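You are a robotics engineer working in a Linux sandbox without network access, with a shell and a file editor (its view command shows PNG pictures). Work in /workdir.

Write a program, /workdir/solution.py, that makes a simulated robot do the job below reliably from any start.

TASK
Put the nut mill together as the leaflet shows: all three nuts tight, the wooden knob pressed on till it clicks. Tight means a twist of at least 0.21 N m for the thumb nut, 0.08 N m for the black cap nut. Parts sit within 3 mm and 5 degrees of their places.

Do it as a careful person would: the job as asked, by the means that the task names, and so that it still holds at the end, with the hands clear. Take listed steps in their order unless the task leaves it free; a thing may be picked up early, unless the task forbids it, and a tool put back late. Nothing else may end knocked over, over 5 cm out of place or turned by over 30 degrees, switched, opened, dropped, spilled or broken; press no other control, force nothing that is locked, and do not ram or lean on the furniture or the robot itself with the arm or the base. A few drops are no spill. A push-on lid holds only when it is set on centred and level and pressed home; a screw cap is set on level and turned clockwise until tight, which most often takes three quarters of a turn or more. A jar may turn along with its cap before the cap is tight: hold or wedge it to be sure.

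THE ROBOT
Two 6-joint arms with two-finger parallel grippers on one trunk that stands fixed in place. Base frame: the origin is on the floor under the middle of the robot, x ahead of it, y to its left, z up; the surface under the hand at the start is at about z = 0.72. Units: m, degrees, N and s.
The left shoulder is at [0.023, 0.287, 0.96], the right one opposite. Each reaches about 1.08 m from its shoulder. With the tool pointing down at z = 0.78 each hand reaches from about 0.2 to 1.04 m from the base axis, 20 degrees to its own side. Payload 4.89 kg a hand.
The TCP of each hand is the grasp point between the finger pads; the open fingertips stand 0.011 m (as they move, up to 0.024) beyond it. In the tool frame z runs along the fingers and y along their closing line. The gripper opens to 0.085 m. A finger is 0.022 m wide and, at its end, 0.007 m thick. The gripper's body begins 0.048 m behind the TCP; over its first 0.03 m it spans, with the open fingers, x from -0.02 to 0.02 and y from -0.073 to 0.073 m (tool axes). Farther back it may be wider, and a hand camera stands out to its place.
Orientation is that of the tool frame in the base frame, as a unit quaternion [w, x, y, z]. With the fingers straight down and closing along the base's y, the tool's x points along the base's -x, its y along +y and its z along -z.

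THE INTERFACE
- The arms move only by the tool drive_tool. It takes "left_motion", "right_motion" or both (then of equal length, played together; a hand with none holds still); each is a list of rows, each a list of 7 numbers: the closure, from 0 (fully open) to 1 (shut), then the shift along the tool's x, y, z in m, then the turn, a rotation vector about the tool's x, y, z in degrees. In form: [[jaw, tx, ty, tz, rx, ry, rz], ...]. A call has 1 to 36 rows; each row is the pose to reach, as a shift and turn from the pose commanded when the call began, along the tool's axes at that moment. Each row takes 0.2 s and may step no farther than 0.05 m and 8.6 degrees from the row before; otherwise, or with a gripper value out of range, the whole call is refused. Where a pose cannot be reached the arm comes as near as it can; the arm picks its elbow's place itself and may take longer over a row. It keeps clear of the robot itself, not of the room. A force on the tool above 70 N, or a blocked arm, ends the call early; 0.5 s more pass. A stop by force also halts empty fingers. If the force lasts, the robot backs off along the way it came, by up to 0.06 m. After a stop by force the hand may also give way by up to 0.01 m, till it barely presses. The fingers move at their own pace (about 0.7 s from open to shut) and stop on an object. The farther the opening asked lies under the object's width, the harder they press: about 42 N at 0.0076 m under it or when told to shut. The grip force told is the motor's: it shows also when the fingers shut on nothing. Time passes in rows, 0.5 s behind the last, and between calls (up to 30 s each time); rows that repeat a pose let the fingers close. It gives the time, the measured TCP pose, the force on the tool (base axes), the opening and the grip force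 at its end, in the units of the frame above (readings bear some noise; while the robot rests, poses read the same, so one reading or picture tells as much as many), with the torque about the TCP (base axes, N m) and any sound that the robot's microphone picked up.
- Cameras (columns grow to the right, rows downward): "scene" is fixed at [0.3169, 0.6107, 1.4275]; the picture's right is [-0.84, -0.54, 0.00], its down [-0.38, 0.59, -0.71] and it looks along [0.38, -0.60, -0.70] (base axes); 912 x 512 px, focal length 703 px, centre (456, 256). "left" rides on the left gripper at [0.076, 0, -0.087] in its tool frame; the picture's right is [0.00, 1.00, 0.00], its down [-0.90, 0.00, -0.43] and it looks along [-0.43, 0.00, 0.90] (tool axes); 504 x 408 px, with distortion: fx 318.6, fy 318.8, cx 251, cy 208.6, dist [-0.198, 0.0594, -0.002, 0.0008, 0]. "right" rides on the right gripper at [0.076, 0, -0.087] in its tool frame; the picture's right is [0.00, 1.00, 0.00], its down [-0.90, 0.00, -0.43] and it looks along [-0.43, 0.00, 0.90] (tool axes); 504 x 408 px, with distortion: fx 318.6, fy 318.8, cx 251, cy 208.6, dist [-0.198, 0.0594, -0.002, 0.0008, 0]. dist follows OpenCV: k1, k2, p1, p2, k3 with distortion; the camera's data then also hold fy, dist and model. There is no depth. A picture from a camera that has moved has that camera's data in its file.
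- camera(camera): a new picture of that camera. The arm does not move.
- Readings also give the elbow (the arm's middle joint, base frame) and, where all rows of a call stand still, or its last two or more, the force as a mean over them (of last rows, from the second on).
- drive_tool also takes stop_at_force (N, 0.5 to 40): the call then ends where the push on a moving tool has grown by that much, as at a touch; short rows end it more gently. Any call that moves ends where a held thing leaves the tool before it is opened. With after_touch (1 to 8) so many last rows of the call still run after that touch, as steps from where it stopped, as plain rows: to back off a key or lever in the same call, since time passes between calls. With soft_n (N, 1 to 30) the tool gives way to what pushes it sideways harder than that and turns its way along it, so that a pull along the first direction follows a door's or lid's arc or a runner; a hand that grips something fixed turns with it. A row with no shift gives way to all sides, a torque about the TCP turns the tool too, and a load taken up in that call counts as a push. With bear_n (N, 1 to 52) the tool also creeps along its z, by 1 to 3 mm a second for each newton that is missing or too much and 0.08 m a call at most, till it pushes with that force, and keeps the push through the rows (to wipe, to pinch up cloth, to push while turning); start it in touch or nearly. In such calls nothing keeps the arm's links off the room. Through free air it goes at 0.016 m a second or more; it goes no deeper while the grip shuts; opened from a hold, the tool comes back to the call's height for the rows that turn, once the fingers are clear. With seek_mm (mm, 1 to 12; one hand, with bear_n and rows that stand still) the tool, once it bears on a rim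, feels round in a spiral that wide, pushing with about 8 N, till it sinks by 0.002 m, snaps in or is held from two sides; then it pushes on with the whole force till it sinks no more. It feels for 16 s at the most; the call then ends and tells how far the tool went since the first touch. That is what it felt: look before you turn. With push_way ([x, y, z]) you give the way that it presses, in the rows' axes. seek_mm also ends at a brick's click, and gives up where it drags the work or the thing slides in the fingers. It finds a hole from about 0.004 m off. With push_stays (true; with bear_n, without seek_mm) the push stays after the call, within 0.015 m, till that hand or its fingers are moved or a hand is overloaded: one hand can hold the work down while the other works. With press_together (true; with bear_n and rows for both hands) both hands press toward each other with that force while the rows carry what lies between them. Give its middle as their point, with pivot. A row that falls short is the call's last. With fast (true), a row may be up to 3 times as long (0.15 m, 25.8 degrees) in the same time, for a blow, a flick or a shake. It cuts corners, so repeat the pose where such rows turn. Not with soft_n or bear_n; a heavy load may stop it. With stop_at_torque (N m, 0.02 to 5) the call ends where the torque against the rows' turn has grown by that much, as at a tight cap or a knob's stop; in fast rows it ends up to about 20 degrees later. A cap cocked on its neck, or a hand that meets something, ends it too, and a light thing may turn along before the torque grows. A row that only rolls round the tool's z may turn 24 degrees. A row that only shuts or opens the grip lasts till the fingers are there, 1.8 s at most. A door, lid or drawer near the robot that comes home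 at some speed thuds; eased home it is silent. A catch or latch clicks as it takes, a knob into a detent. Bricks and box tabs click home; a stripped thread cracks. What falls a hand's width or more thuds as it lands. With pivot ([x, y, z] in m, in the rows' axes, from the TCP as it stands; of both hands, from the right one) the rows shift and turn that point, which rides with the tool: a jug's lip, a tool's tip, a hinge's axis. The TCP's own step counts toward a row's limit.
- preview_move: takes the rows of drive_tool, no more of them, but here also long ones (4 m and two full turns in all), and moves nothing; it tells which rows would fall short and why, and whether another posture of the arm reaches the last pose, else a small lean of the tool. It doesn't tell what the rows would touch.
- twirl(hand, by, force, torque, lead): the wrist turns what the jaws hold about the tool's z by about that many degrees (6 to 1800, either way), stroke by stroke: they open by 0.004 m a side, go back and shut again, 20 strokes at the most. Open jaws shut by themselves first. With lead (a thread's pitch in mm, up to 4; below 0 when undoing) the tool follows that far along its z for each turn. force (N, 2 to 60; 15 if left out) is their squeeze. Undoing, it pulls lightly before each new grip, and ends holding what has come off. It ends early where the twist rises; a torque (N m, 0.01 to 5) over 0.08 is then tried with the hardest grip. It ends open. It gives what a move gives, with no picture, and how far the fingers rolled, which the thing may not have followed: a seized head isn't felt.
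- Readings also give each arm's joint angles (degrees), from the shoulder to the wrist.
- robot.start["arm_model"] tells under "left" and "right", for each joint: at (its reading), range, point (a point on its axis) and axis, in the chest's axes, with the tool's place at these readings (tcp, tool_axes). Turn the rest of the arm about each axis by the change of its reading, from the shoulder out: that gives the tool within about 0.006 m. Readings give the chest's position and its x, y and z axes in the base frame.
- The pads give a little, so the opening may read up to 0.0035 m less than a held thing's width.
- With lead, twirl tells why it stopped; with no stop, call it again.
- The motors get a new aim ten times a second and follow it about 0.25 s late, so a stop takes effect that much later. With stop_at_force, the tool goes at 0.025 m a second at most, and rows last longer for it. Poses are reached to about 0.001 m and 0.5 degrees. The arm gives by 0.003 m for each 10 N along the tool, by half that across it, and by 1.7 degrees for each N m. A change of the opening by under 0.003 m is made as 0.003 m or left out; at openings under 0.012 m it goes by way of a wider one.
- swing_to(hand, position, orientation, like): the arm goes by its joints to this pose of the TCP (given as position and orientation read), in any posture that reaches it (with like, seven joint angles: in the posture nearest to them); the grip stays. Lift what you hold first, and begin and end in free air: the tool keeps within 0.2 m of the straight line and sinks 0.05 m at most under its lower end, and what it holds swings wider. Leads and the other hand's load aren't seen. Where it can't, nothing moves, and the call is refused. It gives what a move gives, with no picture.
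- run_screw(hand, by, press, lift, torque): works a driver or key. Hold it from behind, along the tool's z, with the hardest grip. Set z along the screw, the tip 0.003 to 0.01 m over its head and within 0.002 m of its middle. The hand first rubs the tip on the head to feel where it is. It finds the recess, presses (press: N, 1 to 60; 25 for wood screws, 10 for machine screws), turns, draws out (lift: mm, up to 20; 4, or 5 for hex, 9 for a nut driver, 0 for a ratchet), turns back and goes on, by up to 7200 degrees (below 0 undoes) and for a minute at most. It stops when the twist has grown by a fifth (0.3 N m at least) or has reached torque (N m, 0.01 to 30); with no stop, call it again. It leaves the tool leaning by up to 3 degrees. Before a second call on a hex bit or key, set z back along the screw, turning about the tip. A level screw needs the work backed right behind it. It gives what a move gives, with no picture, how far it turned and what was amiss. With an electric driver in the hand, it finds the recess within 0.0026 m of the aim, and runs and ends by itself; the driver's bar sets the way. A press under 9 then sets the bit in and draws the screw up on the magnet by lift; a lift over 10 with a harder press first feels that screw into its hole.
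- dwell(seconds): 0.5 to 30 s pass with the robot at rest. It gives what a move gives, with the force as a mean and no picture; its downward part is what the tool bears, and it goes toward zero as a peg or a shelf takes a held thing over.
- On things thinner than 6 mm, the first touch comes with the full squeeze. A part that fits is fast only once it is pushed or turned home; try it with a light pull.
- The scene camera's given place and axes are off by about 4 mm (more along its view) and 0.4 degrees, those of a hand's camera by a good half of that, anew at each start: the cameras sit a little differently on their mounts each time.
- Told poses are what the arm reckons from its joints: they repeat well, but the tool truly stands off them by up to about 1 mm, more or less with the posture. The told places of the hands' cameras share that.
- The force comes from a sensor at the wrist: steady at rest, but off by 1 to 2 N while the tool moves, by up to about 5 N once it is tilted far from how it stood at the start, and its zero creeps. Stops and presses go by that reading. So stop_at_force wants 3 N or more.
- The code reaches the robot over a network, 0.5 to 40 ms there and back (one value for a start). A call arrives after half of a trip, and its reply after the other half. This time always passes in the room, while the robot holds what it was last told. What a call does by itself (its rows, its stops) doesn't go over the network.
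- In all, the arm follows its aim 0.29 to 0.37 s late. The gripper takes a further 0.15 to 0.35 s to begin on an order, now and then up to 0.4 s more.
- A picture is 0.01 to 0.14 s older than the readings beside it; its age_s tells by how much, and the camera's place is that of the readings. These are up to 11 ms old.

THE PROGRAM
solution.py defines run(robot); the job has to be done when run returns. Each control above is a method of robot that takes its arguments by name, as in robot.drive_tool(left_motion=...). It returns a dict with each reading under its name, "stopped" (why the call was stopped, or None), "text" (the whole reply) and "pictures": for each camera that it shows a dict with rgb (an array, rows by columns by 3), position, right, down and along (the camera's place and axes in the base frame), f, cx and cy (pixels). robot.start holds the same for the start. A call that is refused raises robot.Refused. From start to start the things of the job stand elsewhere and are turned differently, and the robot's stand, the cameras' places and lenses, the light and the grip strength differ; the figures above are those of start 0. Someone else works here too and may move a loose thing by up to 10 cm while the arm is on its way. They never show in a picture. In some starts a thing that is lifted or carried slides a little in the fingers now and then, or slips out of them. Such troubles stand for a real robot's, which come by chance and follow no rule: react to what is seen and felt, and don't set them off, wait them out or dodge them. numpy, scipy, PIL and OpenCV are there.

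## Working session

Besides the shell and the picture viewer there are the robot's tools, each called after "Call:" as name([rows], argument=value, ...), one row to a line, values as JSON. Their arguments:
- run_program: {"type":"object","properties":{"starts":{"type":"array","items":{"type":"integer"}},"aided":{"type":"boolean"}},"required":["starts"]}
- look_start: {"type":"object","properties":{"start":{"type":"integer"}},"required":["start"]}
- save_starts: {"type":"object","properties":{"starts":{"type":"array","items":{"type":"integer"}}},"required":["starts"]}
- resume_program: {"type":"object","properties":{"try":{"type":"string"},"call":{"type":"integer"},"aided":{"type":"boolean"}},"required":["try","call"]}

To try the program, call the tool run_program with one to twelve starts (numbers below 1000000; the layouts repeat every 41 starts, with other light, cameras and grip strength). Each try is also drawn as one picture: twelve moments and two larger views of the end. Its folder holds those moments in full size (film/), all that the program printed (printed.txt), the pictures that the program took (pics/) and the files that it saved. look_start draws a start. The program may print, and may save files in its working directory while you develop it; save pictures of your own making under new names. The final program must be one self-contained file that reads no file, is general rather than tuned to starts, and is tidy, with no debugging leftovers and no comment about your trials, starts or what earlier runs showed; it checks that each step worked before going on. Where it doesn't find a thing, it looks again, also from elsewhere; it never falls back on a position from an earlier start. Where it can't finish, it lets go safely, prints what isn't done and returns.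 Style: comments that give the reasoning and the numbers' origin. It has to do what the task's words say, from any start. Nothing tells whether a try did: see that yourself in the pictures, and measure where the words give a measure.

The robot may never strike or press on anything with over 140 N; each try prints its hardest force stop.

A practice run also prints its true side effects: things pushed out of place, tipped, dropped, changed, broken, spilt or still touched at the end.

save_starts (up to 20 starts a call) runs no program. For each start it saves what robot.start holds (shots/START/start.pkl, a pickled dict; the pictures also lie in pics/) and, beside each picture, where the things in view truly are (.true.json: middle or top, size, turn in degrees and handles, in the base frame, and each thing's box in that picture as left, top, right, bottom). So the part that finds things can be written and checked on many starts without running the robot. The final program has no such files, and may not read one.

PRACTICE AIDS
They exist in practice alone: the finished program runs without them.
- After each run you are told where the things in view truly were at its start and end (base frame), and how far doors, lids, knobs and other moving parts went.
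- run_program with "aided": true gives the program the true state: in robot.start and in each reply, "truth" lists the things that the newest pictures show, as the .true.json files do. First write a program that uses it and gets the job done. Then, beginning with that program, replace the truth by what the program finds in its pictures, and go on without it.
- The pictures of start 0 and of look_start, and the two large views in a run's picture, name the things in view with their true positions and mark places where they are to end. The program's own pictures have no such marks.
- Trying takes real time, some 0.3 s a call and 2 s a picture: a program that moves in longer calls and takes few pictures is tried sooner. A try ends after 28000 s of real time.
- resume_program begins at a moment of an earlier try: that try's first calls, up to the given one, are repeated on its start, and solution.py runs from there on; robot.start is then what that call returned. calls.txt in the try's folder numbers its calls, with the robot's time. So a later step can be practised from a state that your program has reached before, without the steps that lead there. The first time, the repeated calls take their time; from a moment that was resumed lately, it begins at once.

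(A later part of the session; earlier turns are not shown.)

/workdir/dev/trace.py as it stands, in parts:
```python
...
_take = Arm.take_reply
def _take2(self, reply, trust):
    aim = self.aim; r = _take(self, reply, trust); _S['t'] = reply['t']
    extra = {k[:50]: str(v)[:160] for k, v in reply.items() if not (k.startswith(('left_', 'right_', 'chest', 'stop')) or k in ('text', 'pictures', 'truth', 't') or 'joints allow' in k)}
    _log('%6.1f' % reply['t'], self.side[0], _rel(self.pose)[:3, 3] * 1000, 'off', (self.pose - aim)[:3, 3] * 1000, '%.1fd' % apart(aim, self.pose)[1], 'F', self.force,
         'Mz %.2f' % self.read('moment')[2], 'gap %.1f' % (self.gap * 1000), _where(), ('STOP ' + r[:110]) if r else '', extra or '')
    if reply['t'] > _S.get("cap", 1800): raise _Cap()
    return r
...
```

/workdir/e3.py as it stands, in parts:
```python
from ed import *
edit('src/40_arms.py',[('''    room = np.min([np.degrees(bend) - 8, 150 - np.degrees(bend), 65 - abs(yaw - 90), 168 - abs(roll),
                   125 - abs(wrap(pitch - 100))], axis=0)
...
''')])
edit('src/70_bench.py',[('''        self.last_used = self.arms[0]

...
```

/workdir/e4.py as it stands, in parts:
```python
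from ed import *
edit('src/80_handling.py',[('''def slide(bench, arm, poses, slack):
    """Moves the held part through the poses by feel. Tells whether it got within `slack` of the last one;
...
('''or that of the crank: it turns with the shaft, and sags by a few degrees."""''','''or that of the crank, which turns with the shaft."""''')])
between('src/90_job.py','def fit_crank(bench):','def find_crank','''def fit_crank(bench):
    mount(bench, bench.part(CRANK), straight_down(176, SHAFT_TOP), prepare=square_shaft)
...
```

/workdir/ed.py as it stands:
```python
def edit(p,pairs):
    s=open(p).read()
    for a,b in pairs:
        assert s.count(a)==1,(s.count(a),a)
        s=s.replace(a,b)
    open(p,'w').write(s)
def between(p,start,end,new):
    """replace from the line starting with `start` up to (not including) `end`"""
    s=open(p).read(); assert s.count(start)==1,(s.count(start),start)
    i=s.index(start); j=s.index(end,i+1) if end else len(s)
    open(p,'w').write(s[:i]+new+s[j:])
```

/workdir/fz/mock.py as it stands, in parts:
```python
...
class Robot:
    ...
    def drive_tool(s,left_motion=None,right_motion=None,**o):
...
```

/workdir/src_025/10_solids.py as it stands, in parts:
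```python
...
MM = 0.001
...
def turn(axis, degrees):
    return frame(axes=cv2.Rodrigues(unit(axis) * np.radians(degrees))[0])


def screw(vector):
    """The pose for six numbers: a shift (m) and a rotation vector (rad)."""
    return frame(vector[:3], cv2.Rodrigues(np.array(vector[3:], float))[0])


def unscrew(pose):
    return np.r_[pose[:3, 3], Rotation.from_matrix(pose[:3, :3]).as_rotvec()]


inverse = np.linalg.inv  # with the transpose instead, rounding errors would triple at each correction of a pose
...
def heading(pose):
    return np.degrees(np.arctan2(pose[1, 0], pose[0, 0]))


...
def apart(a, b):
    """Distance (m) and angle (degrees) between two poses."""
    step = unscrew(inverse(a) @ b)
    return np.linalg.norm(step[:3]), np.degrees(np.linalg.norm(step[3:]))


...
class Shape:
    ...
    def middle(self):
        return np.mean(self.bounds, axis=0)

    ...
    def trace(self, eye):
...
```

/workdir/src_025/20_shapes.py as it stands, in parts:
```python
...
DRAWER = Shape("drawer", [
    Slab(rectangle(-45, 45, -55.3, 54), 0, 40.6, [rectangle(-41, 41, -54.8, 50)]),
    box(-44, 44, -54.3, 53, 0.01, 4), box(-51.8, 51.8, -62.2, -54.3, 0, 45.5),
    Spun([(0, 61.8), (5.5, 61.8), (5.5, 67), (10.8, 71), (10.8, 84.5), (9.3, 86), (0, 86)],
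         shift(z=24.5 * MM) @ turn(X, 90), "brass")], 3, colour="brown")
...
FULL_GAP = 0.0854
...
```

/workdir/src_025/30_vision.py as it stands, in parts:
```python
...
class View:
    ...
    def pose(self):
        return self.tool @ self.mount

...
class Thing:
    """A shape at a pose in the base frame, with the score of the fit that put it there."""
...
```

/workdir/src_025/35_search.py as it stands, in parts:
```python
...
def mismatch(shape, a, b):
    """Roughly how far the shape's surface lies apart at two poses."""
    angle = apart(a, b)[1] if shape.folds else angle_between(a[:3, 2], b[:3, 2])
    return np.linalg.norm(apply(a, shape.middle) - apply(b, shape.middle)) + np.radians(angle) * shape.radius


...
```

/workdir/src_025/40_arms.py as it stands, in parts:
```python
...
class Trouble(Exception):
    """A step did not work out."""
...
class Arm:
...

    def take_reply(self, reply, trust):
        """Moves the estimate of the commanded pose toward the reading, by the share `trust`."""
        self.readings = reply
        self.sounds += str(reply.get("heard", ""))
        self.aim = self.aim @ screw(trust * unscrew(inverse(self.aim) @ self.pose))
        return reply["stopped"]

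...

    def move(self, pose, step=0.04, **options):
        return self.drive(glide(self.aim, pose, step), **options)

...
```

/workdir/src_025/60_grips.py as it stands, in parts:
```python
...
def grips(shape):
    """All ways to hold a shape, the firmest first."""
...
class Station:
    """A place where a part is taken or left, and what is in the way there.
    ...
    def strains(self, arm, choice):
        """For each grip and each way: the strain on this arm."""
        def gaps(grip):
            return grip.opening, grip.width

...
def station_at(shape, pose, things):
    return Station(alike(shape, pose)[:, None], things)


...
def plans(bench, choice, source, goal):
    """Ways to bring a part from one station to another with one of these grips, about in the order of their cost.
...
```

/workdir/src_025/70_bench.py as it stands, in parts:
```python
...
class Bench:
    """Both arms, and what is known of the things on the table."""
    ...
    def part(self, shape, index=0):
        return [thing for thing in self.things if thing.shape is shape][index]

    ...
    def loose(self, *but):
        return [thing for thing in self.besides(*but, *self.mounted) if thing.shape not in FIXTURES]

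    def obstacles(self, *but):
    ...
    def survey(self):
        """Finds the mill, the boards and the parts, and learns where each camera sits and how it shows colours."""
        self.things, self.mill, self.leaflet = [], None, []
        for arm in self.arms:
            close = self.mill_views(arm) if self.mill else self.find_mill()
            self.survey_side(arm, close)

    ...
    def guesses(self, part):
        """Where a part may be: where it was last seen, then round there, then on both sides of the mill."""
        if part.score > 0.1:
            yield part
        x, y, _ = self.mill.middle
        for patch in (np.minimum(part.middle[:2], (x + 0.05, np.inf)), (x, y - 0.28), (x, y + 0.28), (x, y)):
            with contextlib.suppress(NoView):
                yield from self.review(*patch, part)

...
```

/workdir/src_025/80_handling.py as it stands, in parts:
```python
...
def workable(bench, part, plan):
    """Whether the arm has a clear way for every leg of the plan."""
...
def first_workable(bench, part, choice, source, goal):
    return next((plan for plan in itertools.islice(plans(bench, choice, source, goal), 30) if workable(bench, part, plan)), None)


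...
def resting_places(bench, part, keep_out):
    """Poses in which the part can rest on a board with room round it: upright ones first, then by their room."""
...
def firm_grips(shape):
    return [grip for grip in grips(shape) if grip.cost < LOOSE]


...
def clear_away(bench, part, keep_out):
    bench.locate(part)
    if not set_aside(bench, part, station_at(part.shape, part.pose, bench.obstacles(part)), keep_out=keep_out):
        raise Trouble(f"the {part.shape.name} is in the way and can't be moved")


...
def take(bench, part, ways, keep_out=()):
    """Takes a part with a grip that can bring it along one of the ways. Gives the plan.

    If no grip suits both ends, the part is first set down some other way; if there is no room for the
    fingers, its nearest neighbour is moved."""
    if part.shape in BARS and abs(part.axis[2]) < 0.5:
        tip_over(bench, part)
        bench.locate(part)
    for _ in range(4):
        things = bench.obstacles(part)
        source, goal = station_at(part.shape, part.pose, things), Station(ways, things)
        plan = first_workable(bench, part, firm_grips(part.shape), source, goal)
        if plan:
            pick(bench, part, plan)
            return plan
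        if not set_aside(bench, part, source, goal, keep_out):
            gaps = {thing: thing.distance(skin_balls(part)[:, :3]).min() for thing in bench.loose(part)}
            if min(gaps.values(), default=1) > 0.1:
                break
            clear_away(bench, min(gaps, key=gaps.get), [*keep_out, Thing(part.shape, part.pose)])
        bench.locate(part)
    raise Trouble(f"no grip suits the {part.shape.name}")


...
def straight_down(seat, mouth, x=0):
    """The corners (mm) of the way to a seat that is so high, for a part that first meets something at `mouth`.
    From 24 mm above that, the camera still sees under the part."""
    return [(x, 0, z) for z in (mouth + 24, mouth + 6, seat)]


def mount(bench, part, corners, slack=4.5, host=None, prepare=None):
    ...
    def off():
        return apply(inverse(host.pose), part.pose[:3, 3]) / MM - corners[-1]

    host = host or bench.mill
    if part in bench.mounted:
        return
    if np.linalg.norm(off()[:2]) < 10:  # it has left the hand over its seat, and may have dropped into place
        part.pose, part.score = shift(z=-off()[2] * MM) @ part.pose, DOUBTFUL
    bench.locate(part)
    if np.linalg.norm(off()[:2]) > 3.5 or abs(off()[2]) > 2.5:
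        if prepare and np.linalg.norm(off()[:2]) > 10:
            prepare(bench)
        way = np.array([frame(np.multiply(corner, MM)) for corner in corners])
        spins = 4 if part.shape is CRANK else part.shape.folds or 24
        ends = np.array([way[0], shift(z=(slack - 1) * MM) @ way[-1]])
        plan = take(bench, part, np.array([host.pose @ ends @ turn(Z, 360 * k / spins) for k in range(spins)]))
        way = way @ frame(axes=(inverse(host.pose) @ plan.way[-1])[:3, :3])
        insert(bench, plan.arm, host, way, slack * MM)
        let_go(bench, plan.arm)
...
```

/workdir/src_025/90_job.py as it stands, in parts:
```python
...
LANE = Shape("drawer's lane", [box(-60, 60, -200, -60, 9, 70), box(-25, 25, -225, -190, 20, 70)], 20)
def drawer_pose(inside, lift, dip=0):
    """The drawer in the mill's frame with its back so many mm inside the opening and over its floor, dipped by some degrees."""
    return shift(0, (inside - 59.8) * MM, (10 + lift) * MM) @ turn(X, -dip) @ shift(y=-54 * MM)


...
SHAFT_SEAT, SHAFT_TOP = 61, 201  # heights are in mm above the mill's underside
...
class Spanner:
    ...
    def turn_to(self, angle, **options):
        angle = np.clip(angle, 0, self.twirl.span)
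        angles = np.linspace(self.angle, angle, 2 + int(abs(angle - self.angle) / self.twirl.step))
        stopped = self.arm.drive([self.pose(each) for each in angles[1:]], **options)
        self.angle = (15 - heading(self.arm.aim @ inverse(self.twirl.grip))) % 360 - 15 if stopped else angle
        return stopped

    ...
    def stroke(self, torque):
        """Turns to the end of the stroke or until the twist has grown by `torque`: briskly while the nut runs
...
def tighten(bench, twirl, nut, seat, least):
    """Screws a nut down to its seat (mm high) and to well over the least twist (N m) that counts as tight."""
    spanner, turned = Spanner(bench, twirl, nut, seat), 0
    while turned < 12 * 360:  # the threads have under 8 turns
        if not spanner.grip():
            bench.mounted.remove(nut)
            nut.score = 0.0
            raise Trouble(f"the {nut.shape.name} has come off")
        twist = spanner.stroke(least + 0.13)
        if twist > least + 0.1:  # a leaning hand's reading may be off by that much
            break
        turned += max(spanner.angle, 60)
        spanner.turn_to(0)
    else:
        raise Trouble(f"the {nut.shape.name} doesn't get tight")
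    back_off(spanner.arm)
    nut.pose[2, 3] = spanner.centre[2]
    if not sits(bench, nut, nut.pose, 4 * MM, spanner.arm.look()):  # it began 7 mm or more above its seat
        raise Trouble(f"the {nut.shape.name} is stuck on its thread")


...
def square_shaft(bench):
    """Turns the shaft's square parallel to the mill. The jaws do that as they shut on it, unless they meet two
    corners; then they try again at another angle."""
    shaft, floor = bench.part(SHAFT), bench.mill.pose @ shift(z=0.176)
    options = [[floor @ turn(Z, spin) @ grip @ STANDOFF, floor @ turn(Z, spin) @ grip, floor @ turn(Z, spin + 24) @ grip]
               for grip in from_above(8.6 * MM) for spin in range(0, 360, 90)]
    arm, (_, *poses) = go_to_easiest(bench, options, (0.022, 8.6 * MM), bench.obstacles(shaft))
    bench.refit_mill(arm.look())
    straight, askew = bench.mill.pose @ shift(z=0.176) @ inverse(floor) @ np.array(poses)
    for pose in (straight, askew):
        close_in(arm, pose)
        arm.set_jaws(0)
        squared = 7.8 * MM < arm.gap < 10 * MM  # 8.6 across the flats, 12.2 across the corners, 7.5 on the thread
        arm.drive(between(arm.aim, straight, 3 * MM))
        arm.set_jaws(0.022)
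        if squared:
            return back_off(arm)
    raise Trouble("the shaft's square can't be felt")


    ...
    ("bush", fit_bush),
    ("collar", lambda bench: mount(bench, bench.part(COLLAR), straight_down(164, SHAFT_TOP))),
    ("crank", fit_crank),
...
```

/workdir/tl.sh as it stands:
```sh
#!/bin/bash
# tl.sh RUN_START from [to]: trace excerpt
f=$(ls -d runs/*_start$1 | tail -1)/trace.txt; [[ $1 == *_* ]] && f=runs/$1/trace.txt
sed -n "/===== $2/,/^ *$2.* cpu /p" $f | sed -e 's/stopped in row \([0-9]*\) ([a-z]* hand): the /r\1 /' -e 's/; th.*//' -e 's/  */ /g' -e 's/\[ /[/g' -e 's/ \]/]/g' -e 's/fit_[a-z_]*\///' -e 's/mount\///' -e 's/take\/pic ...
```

```bash
cd /workdir && ./tl.sh 271 "knob" 175 | grep -v "closely\|park" | awk '/===== knob/{f=1} f' | head -90 | cut -c1-175; ./tl.sh 272 "drawer" 170 | grep -v "closely\|park" | head -14
```

```text
===== knob
1063.7 r [1.3 11. 334.4] off [0.7 0. -0.] 0.3d F [-0.9 1.5 -0.4] Mz -0.04 gap 85.3 find_crank/look_at 
 fit mill body refit_mill [118] score 0.51 moved [-0.4 -0.2 -0.] 0.1d ERR [0.4 0.1 -0.9] tilt 0/0
 best crank find_crank [118] score 0.38 moved [-0.2 -0.3 0.2] 0.4d ERR [-0.2 -0.2 -0.3] tilt 2/2
 best crank find_crank [118] score 0.51 moved [-0.1 -0.5 0.2] 0.6d ERR [-0.2 -0.7 -0.2] tilt 2/2
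 settle knob [119, 120] score 0.54 [138. 51.1 21.5] ERR [0.1 -0.3 0.2] tilt 83/82
 settle knob [119, 120] score 0.54 [138. 51.1 21.4] ERR [0.1 -0.3 0.2] tilt 83/82
 PLAN knob right cost 2.0/1.0 width 28 lean 53 -> 28 grip [-12.6 0. 35.9]
1075.3 r [184.3 6.4 72.4] off [-0.3 0.2 0.1] 0.4d F [-2.8 2. 1.] Mz -0.29 gap 40.1 pick/go 
 fit knob pick [121] score 0.59 moved [-0.2 0.1 -0.] 0.0d ERR [-0. -0.2 0.2] tilt 83/82
1078.7 r [149. 39.7 35.8] off [0.1 0.7 -0.4] 0.3d F [-2.6 2.2 1.5] Mz -0.28 gap 40.1 pick/close_in 
1080.1 r [149.1 39.6 35.9] off [-0. 0.6 -0.3] 0.3d F [-3.3 2.5 1.3] Mz -0.35 gap 27.2 pick/set_jaws 
 load knob 122 score 0.42 moved [0.2 -0.2 0.2] ERR [0. 0.1 0.2] tilt 83/83
1087.1 r [76.6 3.2 259.9] off [-0.6 0.2 -0.1] 0.5d F [0.3 0.4 0.] Mz 0.02 gap 27.5 insert/carry/go 
 reload knob 123 score 0.06/0.17 moved [0. 0. 0.] 0.0d ERR [-1.1 0. -1.4] tilt 2/7
 best crank insert [123] score 0.56 moved [0.1 0.1 0.1] 0.2d ERR [-0.1 -0.6 -0.1] tilt 2/2
1090.9 r [76. 3.3 234.4] off [-0. -0.8 15.2] 0.3d F [-0.2 1. 2.1] Mz 0.09 gap 27.5 insert/slide STOP r13 force on the tool 
1092.5 r [76. 3.6 254.7] off [-0. 0.4 -0.3] 0.3d F [0.1 0.6 0.] Mz 0.01 gap 27.5 insert/slide 
1093.7 r [77.1 3.1 259.7] off [-0.6 -0.5 -0.5] 0.3d F [0.2 0.6 0.2] Mz 0.04 gap 27.5 insert/carry/go 
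 reload knob 124 score 0.07/0.16 moved [0. 0. 0.] 0.0d ERR [-1.2 -0.4 -1.7] tilt 2/7
 best crank insert [124] score 0.56 moved [0.3 0. 0.1] 0.4d ERR [0.2 0.4 0.] tilt 2/3
1097.3 r [76.9 4.3 234.3] off [0.9 -0.5 14.9] 0.2d F [-0.2 0.5 3.] Mz 0.06 gap 27.5 insert/slide STOP r13 force on the tool 
1098.9 r [76.8 2.8 254.7] off [-0.8 0.7 -0.5] 0.3d F [-0.7 0.9 0.3] Mz 0.09 gap 27.5 insert/slide 
1100.2 r [76.2 3.8 259.9] off [-0.1 0.2 -0.5] 0.6d F [-0.2 1.3 0.4] Mz 0.08 gap 27.5 insert/carry/go 
 reload knob 125 score 0.08/0.18 moved [0. 0. 0.] 0.0d ERR [-0.5 -0.6 -1.3] tilt 2/7
 best crank insert [125] score 0.51 moved [0. 0.1 0.1] 0.5d ERR [0.2 0.6 0.2] tilt 2/3
1103.8 r [75.5 5.3 234.2] off [0.4 -1.1 14.6] 0.1d F [-0.6 1. 2.9] Mz 0.10 gap 27.5 insert/slide STOP r14 force on the tool 
1105.5 r [74.8 4.5 254.4] off [-0.6 0.6 -1.1] 0.1d F [-0.2 1.1 0.] Mz 0.06 gap 27.5 insert/slide 
1106.7 r [76. 4.1 260.4] off [0.3 -0. -0.2] 0.1d F [-0.1 0.9 -0.2] Mz 0.06 gap 27.5 insert/carry/go 
 reload knob 126 score 0.07/0.18 moved [0. 0. 0.] 0.0d ERR [-1.2 -0.4 -1.8] tilt 2/7
 best crank insert [126] score 0.56 moved [0.2 0.3 0.] 0.2d ERR [0.3 0.9 0.2] tilt 2/3
1110.4 r [73.7 3.3 233.7] off [0.5 -0.1 14.] 0.3d F [0. 0.7 2.9] Mz 0.06 gap 27.5 insert/slide STOP r14 force on the tool 
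1112.0 r [74.3 2.1 254.9] off [-1. 0.3 -0.6] 0.3d F [0.1 1.2 0.1] Mz 0.05 gap 27.5 insert/slide 
1113.2 r [76. 3.5 260.] off [-0.6 -0.3 -0.6] 0.5d F [-0.6 0.8 -0.1] Mz 0.07 gap 27.5 insert/carry/go 
 reload knob 127 score 0.06/0.16 moved [0. 0. 0.] 0.0d ERR [-0.8 -0.3 -1.3] tilt 2/7
 best crank insert [127] score 0.57 moved [-0.5 0.1 0.1] 0.4d ERR [-0.1 1. 0.3] tilt 2/3
1117.0 r [75.6 4.6 234.1] off [0.4 -0.2 14.3] 0.5d F [-0.3 0.2 3.4] Mz 0.06 gap 27.5 insert/slide STOP r14 force on the tool 
1118.6 r [76. 4.4 254.7] off [-0.1 0.2 -0.9] 0.5d F [-0.2 1.3 0.3] Mz 0.06 gap 27.5 insert/slide 
1119.9 r [75.6 3.5 260.7] off [-0. -0.1 -0.1] 0.5d F [-0.4 1.4 0.4] Mz 0.09 gap 27.5 insert/carry/go 
 reload knob 128 score 0.08/0.18 moved [0. 0. 0.] 0.0d ERR [-1. -0. -1.5] tilt 2/7
 best crank insert [128] score 0.55 moved [0.3 0.1 0.1] 0.2d ERR [0.2 1.1 0.4] tilt 1/3
1123.4 r [73.8 4.4 234.] off [0.4 -0.9 14.] 0.6d F [-0.3 1. 2.7] Mz 0.08 gap 27.5 insert/slide STOP r13 force on the tool 
1125.0 r [73.5 4.3 257.1] off [-0. 0.1 -0.9] 0.7d F [-0.4 0.7 -0.3] Mz 0.07 gap 27.5 insert/slide 
1126.2 r [75.3 3.4 261.] off [-0.6 -0.1 0.] 0.4d F [-0.3 0.9 0.3] Mz 0.06 gap 27.5 insert/carry/go 
 reload knob 129 score 0.07/0.17 moved [0. 0. 0.] 0.0d ERR [-0.9 -0.7 -1.3] tilt 2/7
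 best crank insert [129] score 0.56 moved [-0.2 0.2 0.1] 0.4d ERR [-0.1 1.3 0.4] tilt 1/3
1130.0 r [75. 2.1 233.9] off [0.3 -0.7 13.8] 0.4d F [0.1 1. 1.9] Mz 0.06 gap 27.5 insert/slide STOP r14 force on the tool 
1131.8 r [74.3 2. 258.] off [-0.2 0.8 -0.5] 0.4d F [-0.1 1.4 0.5] Mz 0.06 gap 27.5 insert/slide 
TROUBLE the knob doesn't go in insert
1139.0 r [149. 39.1 60.1] off [-0.5 0.4 -0.8] 0.4d F [-3.2 1.7 0.9] Mz -0.29 gap 27.5 recover/put_back/put_down/carry/go 
1141.9 r [148.9 39.1 35.4] off [-0.5 0.5 2.5] 0.2d F [-2.6 2. 2.] Mz -0.29 gap 27.5 recover/put_back/put_down STOP r10 force on the tool 
1143.1 r [148.9 39.1 35.3] off [-0. 0. -0.1] 0.0d F [-3.1 2.2 1.4] Mz -0.32 gap 39.4 recover/put_back/put_down/let_go/set_jaws 
1144.8 r [183.7 5.7 70.7] off [-0. -0.1 -0.5] 0.0d F [-3.2 2.4 0.1] Mz -0.37 gap 39.4 recover/put_back/put_down/let_go/back_off 
1147.2 r [70.1 -104.3 263.2] off [0.2 -1. 0.4] 0.3d F [-2.1 1.5 1.1] Mz -0.18 gap 39.4 check_mill/look_at 
1148.8 r [69.9 -104.4 263.2] off [-0. -0.3 0.2] 0.2d F [-2.3 1.4 1.] Mz -0.20 gap 84.7 check_mill/look_at/set_jaws 
 fit mill body refit_mill [130] score 0.53 moved [0. -0.2 0.1] 0.2d ERR [0.4 -0.1 -0.7] tilt 0/0
1150.6 r [39.3 -55. 320.2] off [-0.3 0.1 0.4] 0.5d F [-2.7 0.8 0.9] Mz -0.15 gap 84.7 find_crank/look_at 
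 fit mill body refit_mill [131] score 0.72 moved [0.1 0.2 0.2] 0.0d ERR [0.4 0.1 -0.6] tilt 0/0
 best crank find_crank [131] score 0.39 moved [-0.7 -0.6 0.1] 1.1d ERR [-0.4 0.4 -0.1] tilt 2/3
 best crank find_crank [131] score 0.53 moved [0. -0.5 -0.] 0.3d ERR [-0.4 -0.1 -0.1] tilt 2/3
 settle knob [132, 133] score 0.54 [139. 49.3 21.4] ERR [0.1 -0.1 0.4] tilt 83/82
 settle knob [132, 133] score 0.54 [139. 49.3 21.6] ERR [0. -0.1 0.5] tilt 82/82
 PLAN knob right cost 2.2/1.1 width 28 lean 37 -> 43 grip [14.8 0. 32.3]
1164.3 r [169.5 17.4 110.7] off [0.4 0.2 -0.2] 0.2d F [-2.5 1.8 0.4] Mz -0.19 gap 39.4 pick/go 
1166.0 r [169. 10.4 85.9] off [-0.7 -0. -0.] 0.1d F [-2. 0.9 0.8] Mz -0.09 gap 39.4 pick/go 
 fit knob pick [134] score 0.46 moved [0.3 0.5 0.] 0.0d ERR [0.4 0.4 0.5] tilt 82/82
1169.3 r [145.7 40. 38.5] off [0.1 0.4 0.4] 0.3d F [-2.8 1.3 1.1] Mz -0.17 gap 39.4 pick/close_in 
1170.5 r [145.7 39.9 38.6] off [-0. 0.4 0.5] 0.2d F [-2.8 1.2 1.3] Mz -0.17 gap 27.5 pick/set_jaws 
 load knob 135 score 0.19 moved [0.2 0.7 -0.1] ERR [-0.2 0.8 0.5] tilt 82/83
1177.7 r [74.5 3.9 255.7] off [0.8 0.3 -0.4] 0.2d F [-0.5 0.9 1.1] Mz 0.14 gap 27.5 insert/carry/go 
 reload knob 136 score 0.52/0.58 moved [0.1 -0.2 0.1] 0.0d ERR [-0.4 0.3 0.1] tilt 2/3
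 best crank insert [136] score 0.69 moved [-0.1 -0.2 0.1] 0.2d ERR [-0.4 -0.3 -0.1] tilt 2/3
1181.9 r [73.6 3.2 216.6] off [0.3 -0.5 1.4] 0.2d F [-0.3 0.5 6.5] Mz 0.12 gap 27.5 insert/slide 
1183.9 r [73.6 2.9 217.7] off [-0. -0.5 2.5] 0.1d F [-0.3 1.4 1.6] Mz 0.13 gap 40.1 let_go/set_jaws 
1185.5 r [33.9 14.7 259.2] off [0.2 0.3 -1.3] 0.1d F [-0.4 1. 1.] Mz 0.11 gap 40.1 let_go/back_off 
 best crank mount [137] score 0.72 moved [-0. -0.3 0.1] 0.3d ERR [-0.4 -0.6 -0.] tilt 2/3
 best knob shown [137] score 0.53 moved [-0.1 -0.2 -0.3] 0.7d ERR [-0.2 0.2 -0.5] tilt 3/3
1190.8 r [88.8 -1.1 274.2] off [0.1 -0.4 -0.8] 0.6d F [-1.3 1.4 0.2] Mz 0.01 gap 0.0 go_to_easiest 
1193.5 r [88.9 -1.1 245.1] off [0.1 -0.5 0.1] 0.3d F [-1.6 0.5 1.3] Mz 0.02 gap 0.0 fit_knob 
1195.7 r [89.1 -0.8 242.7] off [0.4 -0.7 -2.3] 0.5d F [-1.7 -2.1 11.] Mz 0.01 gap 0.0 press {'heard': 'snap'}
1196.5 r [88.3 -1. 268.6] off [0.2 0.1 -6.4] 0.3d F [-1.1 0.8 0.] Mz 0.02 gap 0.0 fit_knob 
1197.3 r [88.2 -1.3 275.2] off [-0.1 0.2 0.2] 0.3d F [-1.5 1.1 -0.2] Mz 0.01 gap 0.0 fit_knob 
 knob cpu 11 rss 306 mounts 
===== drawer
 settle drawer [17, 18] score 0.48 [-203.5 2.6 31.2] ERR [0.2 -0.7 0.3] tilt 0/0
 PLAN drawer left cost 1.8/1.3 width 8 lean 0 -> 0 grip [22. -58.2 59.5]
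 135.4 l [-177.1 -37. 127.8] off [0.1 -0.1 -0.1] 0.3d F [0. -0.7 -0.1] Mz 0.02 gap 19.5 insert_drawer/pick/go 
 fit drawer pick [19] score 0.57 moved [0.3 -0. 0.] 0.0d ERR [0.5 -0.8 0.3] tilt 0/0
 138.7 l [-177.4 -36.5 68.1] off [0.5 -0. 0.2] 0.2d F [-1. -0.2 0.3] Mz 0.02 gap 19.5 insert_drawer/pick/close_in 
 140.0 l [-177.4 -36.5 68.1] off [0.5 -0. 0.2] 0.3d F [-0.9 -0.9 0.5] Mz 0.02 gap 0.0 insert_drawer/pick/set_jaws 
TROUBLE the jaws missed the drawer insert_drawer/pick
 141.7 l [-177.4 -36.7 128.7] off [0.1 0.1 0.7] 0.2d F [0.2 -0.7 -0.2] Mz -0.01 gap 0.0 recover/back_off 
 149.2 r [4.3 -73.9 293.2] off [-0.1 0.9 -0.4] 0.4d F [0.7 -0.2 0.6] Mz -0.01 gap 85.1 check_mill/look_at 
 fit mill body refit_mill [20] score 0.51 moved [-0.2 0.8 0.3] 0.1d ERR [0.2 0.4 0.2] tilt 0/0
 156.6 l [-199.5 -28.7 260.1] off [-1. -0.8 -0.9] 0.1d F [-0.5 -0.9 1.] Mz -0.04 gap 0.0 insert_drawer/locate/guesses/review/overview/look_at 
 158.5 l [-199.6 -28.6 260.3] off [-0.4 -0.3 -0.3] 0.1d F [-0.5 -1.1 0.7] Mz -0.04 gap 85.1 insert_drawer/locate/guesses/review/overview/look_at/set_jaws 
 161.5 l [-215.4 -91.5 244.2] off [-0.1 0.2 0.] 0.2d F [0.1 -1.5 0.2] Mz 0.02 gap 85.1 insert_drawer/locate/guesses/review/overview/look_at 
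```

```bash
cd /workdir && awk '/^#### start/{s=$3} /Not done|Traceback|TROUBLE|OUT OF REACH|ROW TOO/{print s": "$0}' v/fuzz.log | cut -c1-130 | uniq -c | head -70; cat t77.py | head -60; sed -n '120,160p' mock.py
```

```text
      2 1006:   TROUBLE no grip suits the drawer fit_drawer/insert_drawer/take
      1 1006: Not done: drawer, grinding ring, hopper, grinding shaft, bridge, first thumb nut, second thumb nut, bush, collar, crank, cap
      2 1031:   TROUBLE the cap nut is not to be seen fit_cap/mount/locate
      1 1031: Not done: cap nut, crank turned for the knob, knob, shaft centred, crank as in the leaflet
      2 1036:   TROUBLE the collar is not to be seen mount/locate
      1 1036: Not done: collar, crank, cap nut, crank turned for the knob, knob, shaft centred, crank as in the leaflet
      2 1048:   TROUBLE the crank is not to be seen fit_crank/mount/locate
      1 1048: Not done: crank, cap nut, crank turned for the knob, knob, shaft centred, crank as in the leaflet
      1 1085:   TROUBLE the right hand has no clear way fit_cap/park/go
      1 1085:   TROUBLE the right hand has no clear way recover/park/go
      1 1085: Not done: cap nut, crank turned for the knob, knob, shaft centred, crank as in the leaflet
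      1 1085:   TROUBLE the right hand has no clear way park/go
      1 1085:   TROUBLE the right hand has no clear way go
      2 1087:   TROUBLE the grinding ring is not to be seen mount/locate
      1 1087: Not done: grinding ring, hopper, grinding shaft, bridge, first thumb nut, second thumb nut, bush, collar, crank, cap nut, cr
      2 1088:   TROUBLE no grip suits the drawer fit_drawer/insert_drawer/take
      1 1088: Not done: drawer, grinding ring, hopper, grinding shaft, bridge, first thumb nut, second thumb nut, bush, collar, crank, cap
      2 1100:   TROUBLE the grinding shaft is not to be seen mount/locate
      1 1100: Not done: grinding shaft, bridge, first thumb nut, second thumb nut, bush, collar, crank, cap nut, crank turned for the knob
      2 1107:   TROUBLE the thumb nut is not to be seen fit_thumb_nut/mount/locate
      1 1107: Not done: second thumb nut, bush, collar, crank, cap nut, crank turned for the knob, knob, shaft centred, crank as in the le
      2 1118:   TROUBLE the hopper is not to be seen mount/locate
      1 1118: Not done: hopper, grinding shaft, bridge, first thumb nut, second thumb nut, bush, collar, crank, cap nut, crank turned for 
"""fuzzed layouts v/layout{1000+i}.pkl: layout i%41 with random lying directions and three parts moved"""
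from t73 import *
SH={k:s for k,s in K.values()}; SH['nut2']=NUT
for i in range(123):
    O=build(i%41)
    if len(O)<15: print(i,'missing'); continue
    for k in rng.choice([k for k in O if SH[k] not in FIXTURES],3,replace=False):
        shape=SH[k]; others=[Thing(SH[n],p) for n,p in O.items() if n!=k]; m=apply(O[k],shape.middle)
        for _ in range(60):
            lying=shape in LYING and (shape is SHAFT or rng.random()<(.8 if shape is KNOB else .25 if shape in(BUSH,COLLAR) else .05))
            R=turn(Z,rng.uniform(0,360))@turn(Y,LYING[shape] if lying else 0); d=rng.normal(size=2); xy=m[:2]+unit(d)*rng.uniform(.02,.1)
            p=frame((*xy,0))@R@frame(-shape.middle); z0=TABLE_Z-apply(p,shape.skin)[:,2].min()
            def fits(lift):
                q=shift(z=z0+lift)@p; B=skin_balls(Thing(shape,q)); low=B[B[:,2]<TABLE_Z+lift+3*MM]
                on=lift==0 or all(min(t.distance(x[None,:3])[0] for t in others if t.shape in FIXTURES)<3.5*MM for x in low[::3])
                return on and clearance(placed(shift(z=4*MM),B),others)>3*MM and q
            q=next((q for q in map(fits,(0,.008)) if q is not False and q is not np.False_),None)
            if q is not None and q[0,3]<O['mill'][0,3]+.17: O[k]=q; break
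    pickle.dump({0:O},open('v/layout%d.pkl'%(1000+i),'wb'))
_aside=set_aside
def set_aside(bench,part,*a,**k):
    t=time.process_time(); r=_aside(bench,part,*a,**k); print('  set aside',part.shape.name,r,'%.1fs'%(time.process_time()-t)); return r
if __name__=='__main__':
    A=sys.argv[1:]; VERBOSE='v' in A; A=[a for a in A if a!='v']
    ALL=sorted(int(f[16:-4]) for f in glob.glob('/workdir/v/found*.pkl'))
    for start in ALL[int(A[0][1])::2] if A[0][0]=='h' else map(int,A):
        print('#### start',start); R=Robot(start); c=time.process_time()
        try: run(R)
        except Exception: traceback.print_exc(file=sys.stdout)
```

```bash
cd /workdir && cat > t83.py <<'E'
import mock
from mock import *
for i,k in ((1031,'cap'),(1036,'collar'),(1048,'crank'),(1087,'ring'),(1100,'shaft'),(1107,'nut'),(1107,'nut2'),(1118,'hopper'),(1006,'drawer'),(1088,'drawer'),(1085,'cap')):
    R=Robot(i); W=R.W; b=W['rboard' if k in('cap','collar','crank','nut','nut2') else 'lboard']
    print(i,k,'at',W[k].middle,'mill',W['mill'].middle,'%.0f'%heading(W['mill'].pose),'from board',W[k].middle-b.middle,'yaw %.0f'%heading(W[k].pose))
E
python t83.py; OMP_NUM_THREADS=1 python mock.py 1006 v | head -20;  OMP_NUM_THREADS=1 python mock.py 1085 v | grep -A14 "== crank "
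```

```text
1031 cap at [ 0.799 -0.511  0.73 ] mill [ 0.755 -0.003  0.804] 14 from board [ 0.034 -0.228  0.002] yaw -149
1036 collar at [ 0.775 -0.604  0.726] mill [ 0.708 -0.095  0.804] -92 from board [ 0.027 -0.243 -0.002] yaw -176
1048 crank at [ 0.786 -0.59   0.733] mill [ 0.749 -0.098  0.804] -4 from board [ 0.031 -0.232  0.005] yaw -13
1087 ring at [0.605 0.373 0.732] mill [ 0.698 -0.132  0.804] -90 from board [-0.103  0.235  0.001] yaw -150
1100 shaft at [0.615 0.226 0.731] mill [ 0.836 -0.07   0.804] 12 from board [-0.231  0.026 -0.001] yaw -30
1107 nut at [ 0.819 -0.66   0.727] mill [ 0.744 -0.142  0.804] -90 from board [ 0.064 -0.252 -0.001] yaw 127
1107 nut2 at [ 0.64  -0.435  0.732] mill [ 0.744 -0.142  0.804] -90 from board [-0.115 -0.027  0.004] yaw -64
1118 hopper at [0.83  0.429 0.746] mill [ 0.708 -0.095  0.804] -92 from board [0.081 0.237 0.015] yaw -3
1006 drawer at [0.869 0.083 0.758] mill [ 0.787 -0.139  0.804] 10 from board [ 0.089 -0.059  0.026] yaw 180
1088 drawer at [0.869 0.083 0.758] mill [ 0.787 -0.139  0.804] 10 from board [ 0.089 -0.059  0.026] yaw 180
1085 cap at [ 0.956 -0.275  0.738] mill [ 0.875 -0.133  0.804] -90 from board [0.071 0.138 0.01 ] yaw 35
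#### start 1006
== find the parts sim 87 cpu 3.0
   holds collar 23.3 right lean 0
   touches rboard -1.6 fit_drawer/insert_drawer/clear_away/set_aside/set_aside/put_down
   let go collar [ -75.389 -349.317    5.   ] axis [-0.  0.  1.]
   touches rboard -0.5 fit_drawer/insert_drawer/clear_away/set_aside/set_aside/put_down/let_go/set_jaws
  set aside collar True 8.7s
  set aside drawer False 0.3s
   holds hopper 4.1 left lean 0
   let go hopper [107.337 353.577   5.   ] axis [-0.  0.  1.]
  set aside hopper True 2.1s
  set aside drawer False 0.3s
   holds hopper 4.6 left lean 15
   let go hopper [152.74  370.434  36.05 ] axis [-0.919 -0.097  0.383]
  set aside hopper True 1.5s
  set aside drawer False 0.3s
   holds hopper 4.3 left lean 23
   let go hopper [109.023 377.616  36.03 ] axis [ 0.097 -0.919  0.383]
  set aside hopper True 1.5s
  set aside drawer False 0.3s
== crank sim 52 cpu 5.4
   holds cap 29.0 right lean 0
   let go cap [  0.002   0.001 194.   ] axis [-0.  0.  1.]
   holds cap 29.0 right lean 0
   let go cap [  0.002   0.001 194.889] axis [-0.  0.  1.]
   holds cap 29.0 right lean 0
   let go cap [  0.002   0.001 193.778] axis [-0.  0.  1.]
   holds cap 29.0 right lean 0
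   let go cap [  0.002   0.001 192.667] axis [-0.  0.  1.]
   holds cap 29.0 right lean 0
   let go cap [  0.002   0.001 191.556] axis [-0.  0.  1.]
   holds cap 29.0 right lean 0
   let go cap [  0.002   0.001 190.444] axis [-0.  0.  1.]
   holds cap 29.0 right lean 0
   let go cap [  0.002   0.001 189.333] axis [-0.  0.  1.]
```

```bash
cd /workdir && cat > t84.py <<'E'
import mock
from mock import *
for i in (1006,1047,1088):
    R=mock.R=Robot(i); W=R.W
    print(i,{k:(t.middle*1000).round().astype(int).tolist() for k,t in W.items() if k in('mill','drawer','ring','hopper','shaft','collar','lboard')})
    b=Bench(R); b.survey(); d=b.part(DRAWER); mill=b.mill
    way = np.array([drawer_pose(-10, 20, 4), drawer_pose(-10, 1.8, 4), drawer_pose(16, 1.8, 4), drawer_pose(36, 2.2), drawer_pose(64, 1.5)])
    for gone in [None]+b.loose(d):
        things=b.obstacles(d,gone)
        src,goal=station_at(DRAWER,d.pose,things),Station((mill.pose@way)[None],things)
        G=firm_grips(DRAWER)
        out=[]
        for a in b.arms:
            s=np.array([c.min() for c in src.strains(a,G)]); g=np.array([c.min() for c in goal.strains(a,G)])
            out.append((a.side,int(np.isfinite(s).sum()),int(np.isfinite(g).sum()),int(np.isfinite(s+g).sum())))
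        if gone is None or out!=base: print('  without',gone and gone.shape.name,out)
        if gone is None:
            base=out
            for p in itertools.islice(plans(b,G,src,goal),3): print('    plan',p.arm.side,p.cost,bool(workable(b,d,p)))
E
OMP_NUM_THREADS=1 python t84.py
```

```text
1006 {'mill': [787, -139, 804], 'lboard': [780, 142, 731], 'drawer': [869, 83, 758], 'ring': [727, 244, 740], 'hopper': [853, 259, 754], 'collar': [817, -315, 734], 'shaft': [698, 73, 734]}
  without None [('right', 561, 150, 0), ('left', 1294, 0, 0)]
  without hopper [('right', 561, 150, 0), ('left', 1342, 0, 0)]
1047 {'mill': [787, -139, 804], 'lboard': [780, 142, 731], 'drawer': [869, 83, 758], 'ring': [727, 244, 740], 'hopper': [926, 292, 746], 'collar': [743, -304, 734], 'shaft': [698, 73, 734]}
  without None [('right', 561, 150, 0), ('left', 1332, 0, 0)]
  without hopper [('right', 561, 150, 0), ('left', 1342, 0, 0)]
1088 {'mill': [787, -139, 804], 'lboard': [780, 142, 731], 'drawer': [869, 83, 758], 'ring': [750, 156, 740], 'hopper': [853, 259, 754], 'collar': [743, -304, 734], 'shaft': [698, 73, 734]}
  without None [('right', 561, 150, 0), ('left', 1294, 0, 0)]
  without hopper [('right', 561, 150, 0), ('left', 1342, 0, 0)]
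```

```bash
cd /workdir && cat > t85.py <<'E'
import mock
from mock import *
for i in (1006,1047,47):
    R=mock.R=Robot(i); W=R.W
    b=Bench(R); b.survey(); d=b.part(DRAWER); mill=b.mill
    way = np.array([drawer_pose(-10, 20, 4), drawer_pose(-10, 1.8, 4), drawer_pose(16, 1.8, 4), drawer_pose(36, 2.2), drawer_pose(64, 1.5)])
    things=b.obstacles(d); src,goal=station_at(DRAWER,d.pose,things),Station((mill.pose@way)[None],things)
    print(i,'drawer',d.middle,heading(d.pose))
    for pose in resting_places(b,d,[Thing(LANE,mill.pose)]):
        place=station_at(DRAWER,pose,things); there=next(plans(b,grips(DRAWER),src,place),None); on=first_workable(b,d,firm_grips(DRAWER),place,goal)
        print('   ',pose[:3,3],'%.0f'%heading(pose),'mis %.3f'%mismatch(DRAWER,pose,d.pose),there and '%.1f'%there.cost,on and '%.1f'%on.cost)
E
OMP_NUM_THREADS=1 python t85.py; grep -n "BOARD" src/20_shapes.py | cut -c1-220
```

```text
1006 drawer [0.869 0.083 0.758] 179.99999999981998
1047 drawer [0.869 0.083 0.758] 179.99999999981998
    [0.791 0.171 0.728] -54 mis 0.310 1.1 2.4
    [0.764 0.14  0.728] 96 mis 0.233 1.1 None
    [0.787 0.157 0.728] -24 mis 0.341 2.0 1.8
    [0.783 0.174 0.728] 126 mis 0.206 1.1 None
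    [0.754 0.159 0.728] -84 mis 0.295 1.1 2.0
47 drawer [0.869 0.083 0.751] 179.72617709405705
    [0.786 0.131 0.727] 65 mis 0.252 1.1 None
    [0.796 0.116 0.727] -115 mis 0.194 1.1 2.0
    [0.792 0.137 0.727] 35 mis 0.297 1.2 2.5
    [0.81  0.111 0.727] -145 mis 0.132 1.0 2.6
    [0.805 0.125 0.727] 95 mis 0.192 1.1 None
    [0.822 0.11  0.727] -175 mis 0.073 1.0 None
    [0.808 0.139 0.727] -25 mis 0.312 2.0 1.8
    [0.817 0.126 0.727] -85 mis 0.222 1.1 2.0
    [0.821 0.122 0.727] 5 mis 0.314 1.6 2.5
    [0.786 0.135 0.727] 125 mis 0.175 1.1 None
    [0.773 0.128 0.727] 155 mis 0.145 1.0 None
25:LEFT_BOARD = Shape("hopper board", [
27:RIGHT_BOARD = Shape("parts board", [
65:BOARD_TOP = 8 * MM
```

View /workdir/runs/025_start264/film.png

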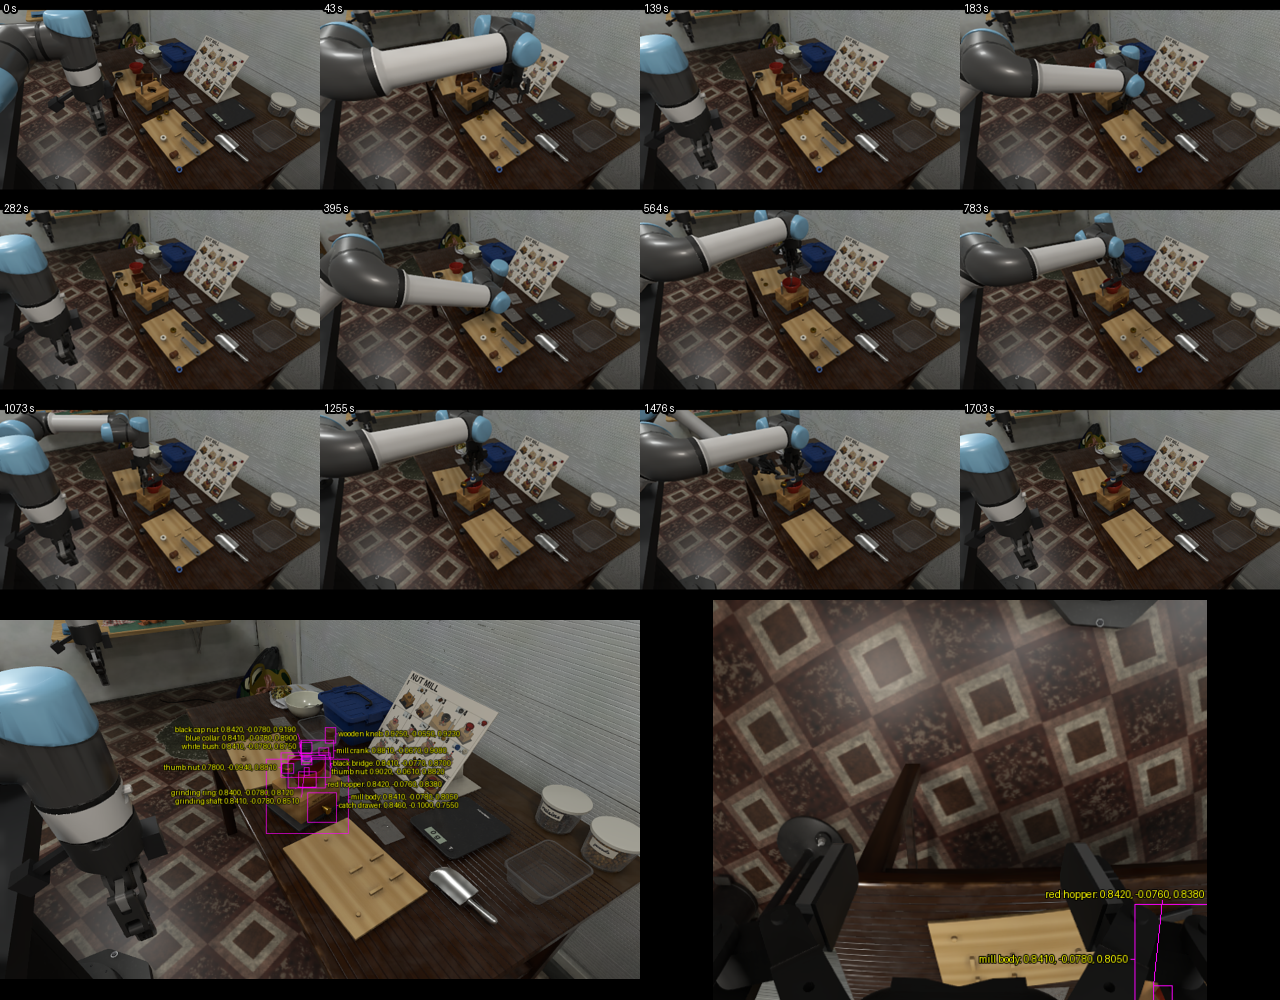

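```bash
cd /workdir && cat > e5.py <<'E'
from ed import *
between('src/40_arms.py','    def take_reply(self, reply, trust):','    def move(self, pose','''    def take_reply(self, reply, felt, plain):
        """Keeps the readings, and mends the estimate of the commanded pose.

        A move that has stopped or felt its own way leaves the command where the tool is. What error is left from
        that shows after plain moves through free air; in touch the reading would only add the arm's give."""
        self.readings = reply
        self.sounds += str(reply.get("heard", ""))
        free = plain and (self.load or self.opening > self.gap - MM)
        if felt or (free and apart(self.aim, self.pose)[0] > 3 * MM):  # more than the arm ever lags
            self.aim = self.pose
        elif free:
            self.aim = self.aim @ screw(unscrew(inverse(self.aim) @ self.pose) / 2)

    def drive(self, poses, **options):
        """Runs through poses, one a row. Gives the reason if the move was stopped."""
        poses, stopped = list(poses), None
        while poses and not stopped:
            rows = []
            # A rotation vector is unambiguous only up to half a turn.
            while poses and len(rows) < 36 and (not rows or apart(self.aim, poses[0])[1] < 170):
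                last = poses.pop(0)
                step = unscrew(inverse(self.aim) @ last)
                rows.append(np.round([1 - self.opening / FULL_GAP, *step[:3], *np.degrees(step[3:])], 6).tolist())
            try:
                reply = self.robot.drive_tool(**{f"{self.side}_motion": rows}, **options)
            except self.robot.Refused as reason:
                raise Trouble(f"a move was refused: {reason}") from reason
            self.aim = last
            stopped = reply["stopped"] or next((key for key in reply if "out of reach" in key), None)
            self.take_reply(reply, stopped or "bear_n" in options, not options and any(rows[-1][1:]))
        return stopped

''')
edit('dev/trace.py',[("def _take2(self, reply, trust):\n    aim = self.aim; r = _take(self, reply, trust);","def _take2(self, reply, *a):\n    aim = self.aim; _take(self, reply, *a); r = reply['stopped'];")])
edit('src/80_handling.py',[("    if np.linalg.norm(off()[:2]) > 3.5 or abs(off()[2]) > 2.5:\n","    if np.linalg.norm(off()[:2]) > 3.5 or not -10 < off()[2] < 2.5:  # a nut may be 8 mm down its thread\n"),
("""    fingers, its nearest neighbour is moved.\"\"\"
""","""    fingers, its neighbours are moved, the nearest first.\"\"\"
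"""),
("    for _ in range(4):\n        things = bench.obstacles(part)\n","    moved = []\n    for _ in range(5):\n        things = bench.obstacles(part)\n"),
("""for thing in bench.loose(part)}
            if min(gaps.values(), default=1) > 0.1:
                break
            clear_away(bench, min(gaps, key=gaps.get), [*keep_out, Thing(part.shape, part.pose)])
""","""for thing in bench.loose(part, *moved)}
            if min(gaps.values(), default=1) > 0.15:
                break
            moved.append(min(gaps, key=gaps.get))
            clear_away(bench, moved[-1], [*keep_out, Thing(part.shape, part.pose)])
""")])
edit('src/90_job.py',[("floor @ turn(Z, spin + 24) @ grip]","floor @ turn(Z, spin + 45) @ grip]"),
("straight_down(164, SHAFT_TOP))),","straight_down(164, SHAFT_TOP), 7)),"),
("""        twist = spanner.stroke(least + 0.13)
        if twist > least + 0.1:  # a leaning hand's reading may be off by that much
            break
        turned += max(spanner.angle, 60)
        spanner.turn_to(0)
""","""        twist = spanner.stroke(least + 0.13)
        turned += max(spanner.angle, 60)
        spanner.turn_to(0)  # also after the last stroke: from there the hand has a way out
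        if twist > least + 0.1:  # a leaning hand's reading may be off by that much
            break
""")])
edit('src/70_bench.py',[("""        for patch in (np.minimum(part.middle[:2], (x + 0.05, np.inf)), (x, y - 0.28), (x, y + 0.28), (x, y)):
""","""        others = [(x, y + aside) for aside in (-0.28, 0.28, 0, -0.42, 0.42)]
        for patch in [np.minimum(part.middle[:2], (x + 0.05, np.inf))] + others:
""")])
E
python e5.py && ./build.sh dev/trace.py && (OMP_NUM_THREADS=1 python mock.py 1006 1088 1031 > v/a.log & OMP_NUM_THREADS=1 python mock.py 1085 1036 1118 > v/b.log; wait; cat v/a.log v/b.log | cut -c1-150); sed -n '80,200p' dev/trace.py
```

```text
dups []
unused []
unused methods []
long []
#### start 1006
  set aside collar True 8.7s
  set aside drawer False 0.3s
  set aside hopper True 2.5s
  set aside drawer False 0.3s
  set aside grinding shaft True 2.9s
  set aside drawer False 0.3s
  set aside grinding ring True 2.8s
  set aside drawer False 0.3s
  TROUBLE no grip suits the drawer fit_drawer/insert_drawer/take
drawer: no grip suits the drawer
  set aside drawer False 0.3s
  set aside hopper True 1.6s
  set aside drawer False 0.3s
  set aside grinding shaft True 1.0s
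  set aside drawer False 0.3s
  set aside grinding ring True 1.3s
  set aside drawer False 0.3s
  TROUBLE no grip suits the drawer fit_drawer/insert_drawer/take
drawer: no grip suits the drawer
  slow drawer cpu 54
Not done: drawer, grinding ring, hopper, grinding shaft, bridge, first thumb nut, second thumb nut, bush, collar, crank, cap nut, crank turned for the
sim 331 cpu 57 calls 117 pics 62 rss 133 ['80376', '48020', '0']
#### start 1088
  set aside cap nut True 4.3s
  set aside drawer False 0.3s
  set aside grinding ring True 1.0s
  set aside drawer False 0.3s
  set aside hopper True 1.6s
  set aside drawer False 0.3s
  set aside grinding shaft True 1.0s
  set aside drawer False 0.3s
  TROUBLE no grip suits the drawer fit_drawer/insert_drawer/take
drawer: no grip suits the drawer
  set aside drawer False 0.3s
  set aside grinding shaft True 1.1s
  set aside drawer False 0.3s
  set aside hopper True 2.0s
  set aside drawer False 0.3s
  set aside grinding ring True 1.0s
  set aside drawer False 0.3s
  TROUBLE no grip suits the drawer fit_drawer/insert_drawer/take
drawer: no grip suits the drawer
  slow drawer cpu 42
Not done: drawer, grinding ring, hopper, grinding shaft, bridge, first thumb nut, second thumb nut, bush, collar, crank, cap nut, crank turned for the
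sim 323 cpu 45 calls 115 pics 62 rss 137 ['87832', '48020', '0']
#### start 1031
  set aside bush True 7.5s
  set aside thumb nut True 10.7s
  set aside knob True 5.8s
  slow drawer cpu 29
  set aside grinding shaft True 10.9s
  slow grinding shaft cpu 16
The nut mill is put together.
sim 1250 cpu 79 calls 480 pics 156 rss 155 ['102400', '48840', '0']
#### start 1085
  set aside grinding shaft True 2.9s
  set aside drawer True 6.8s
  slow drawer cpu 18
  set aside grinding shaft True 10.8s
  slow grinding shaft cpu 17
The nut mill is put together.
sim 998 cpu 87 calls 411 pics 122 rss 150 ['102000', '48872', '0']
#### start 1036
The nut mill is put together.
sim 1103 cpu 50 calls 426 pics 138 rss 163 ['102592', '48872', '0']
#### start 1118
  set aside grinding shaft True 14.6s
  slow grinding shaft cpu 24
The nut mill is put together.
sim 1155 cpu 62 calls 448 pics 150 rss 163 ['106028', '48872', '0']
_trouble = Trouble.__init__
def _trouble2(self, *a): _log('TROUBLE', a[0], _where()); Exception.__init__(self, *a)
Trouble.__init__ = _trouble2
_run = run
def run(robot):
    with contextlib.suppress(SystemExit): _run(robot)
    print('t %.0f' % _S['t'])
_persist = persist
def persist(bench, name, step, tries=5):
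    _S['bench'] = bench; _log('=====', name); c = time.process_time()
    try: ok = _persist(bench, name, step, tries)
    except _Cap:
        _log('TIME CAP'); print('TIME CAP in', name); raise SystemExit
    except Exception:
        _log(traceback.format_exc()); print(traceback.format_exc()[-600:]); ok = False
    if not ok and name in ('drawer', 'hopper', 'first thumb nut', 'second thumb nut', 'crank turned for the knob'):
        print('SKIPPED', name); ok = True
        with contextlib.suppress(Trouble): recover(bench)
    _log('      ', name, 'cpu %.0f' % (time.process_time() - c), 'rss', resource.getrusage(0).ru_maxrss // 1000, 'mounts', [_p6(inverse(NOMINAL_MOUNT) @ a.mount) for a in bench.arms] if name[:4] == 'find' else '')
    return ok
```

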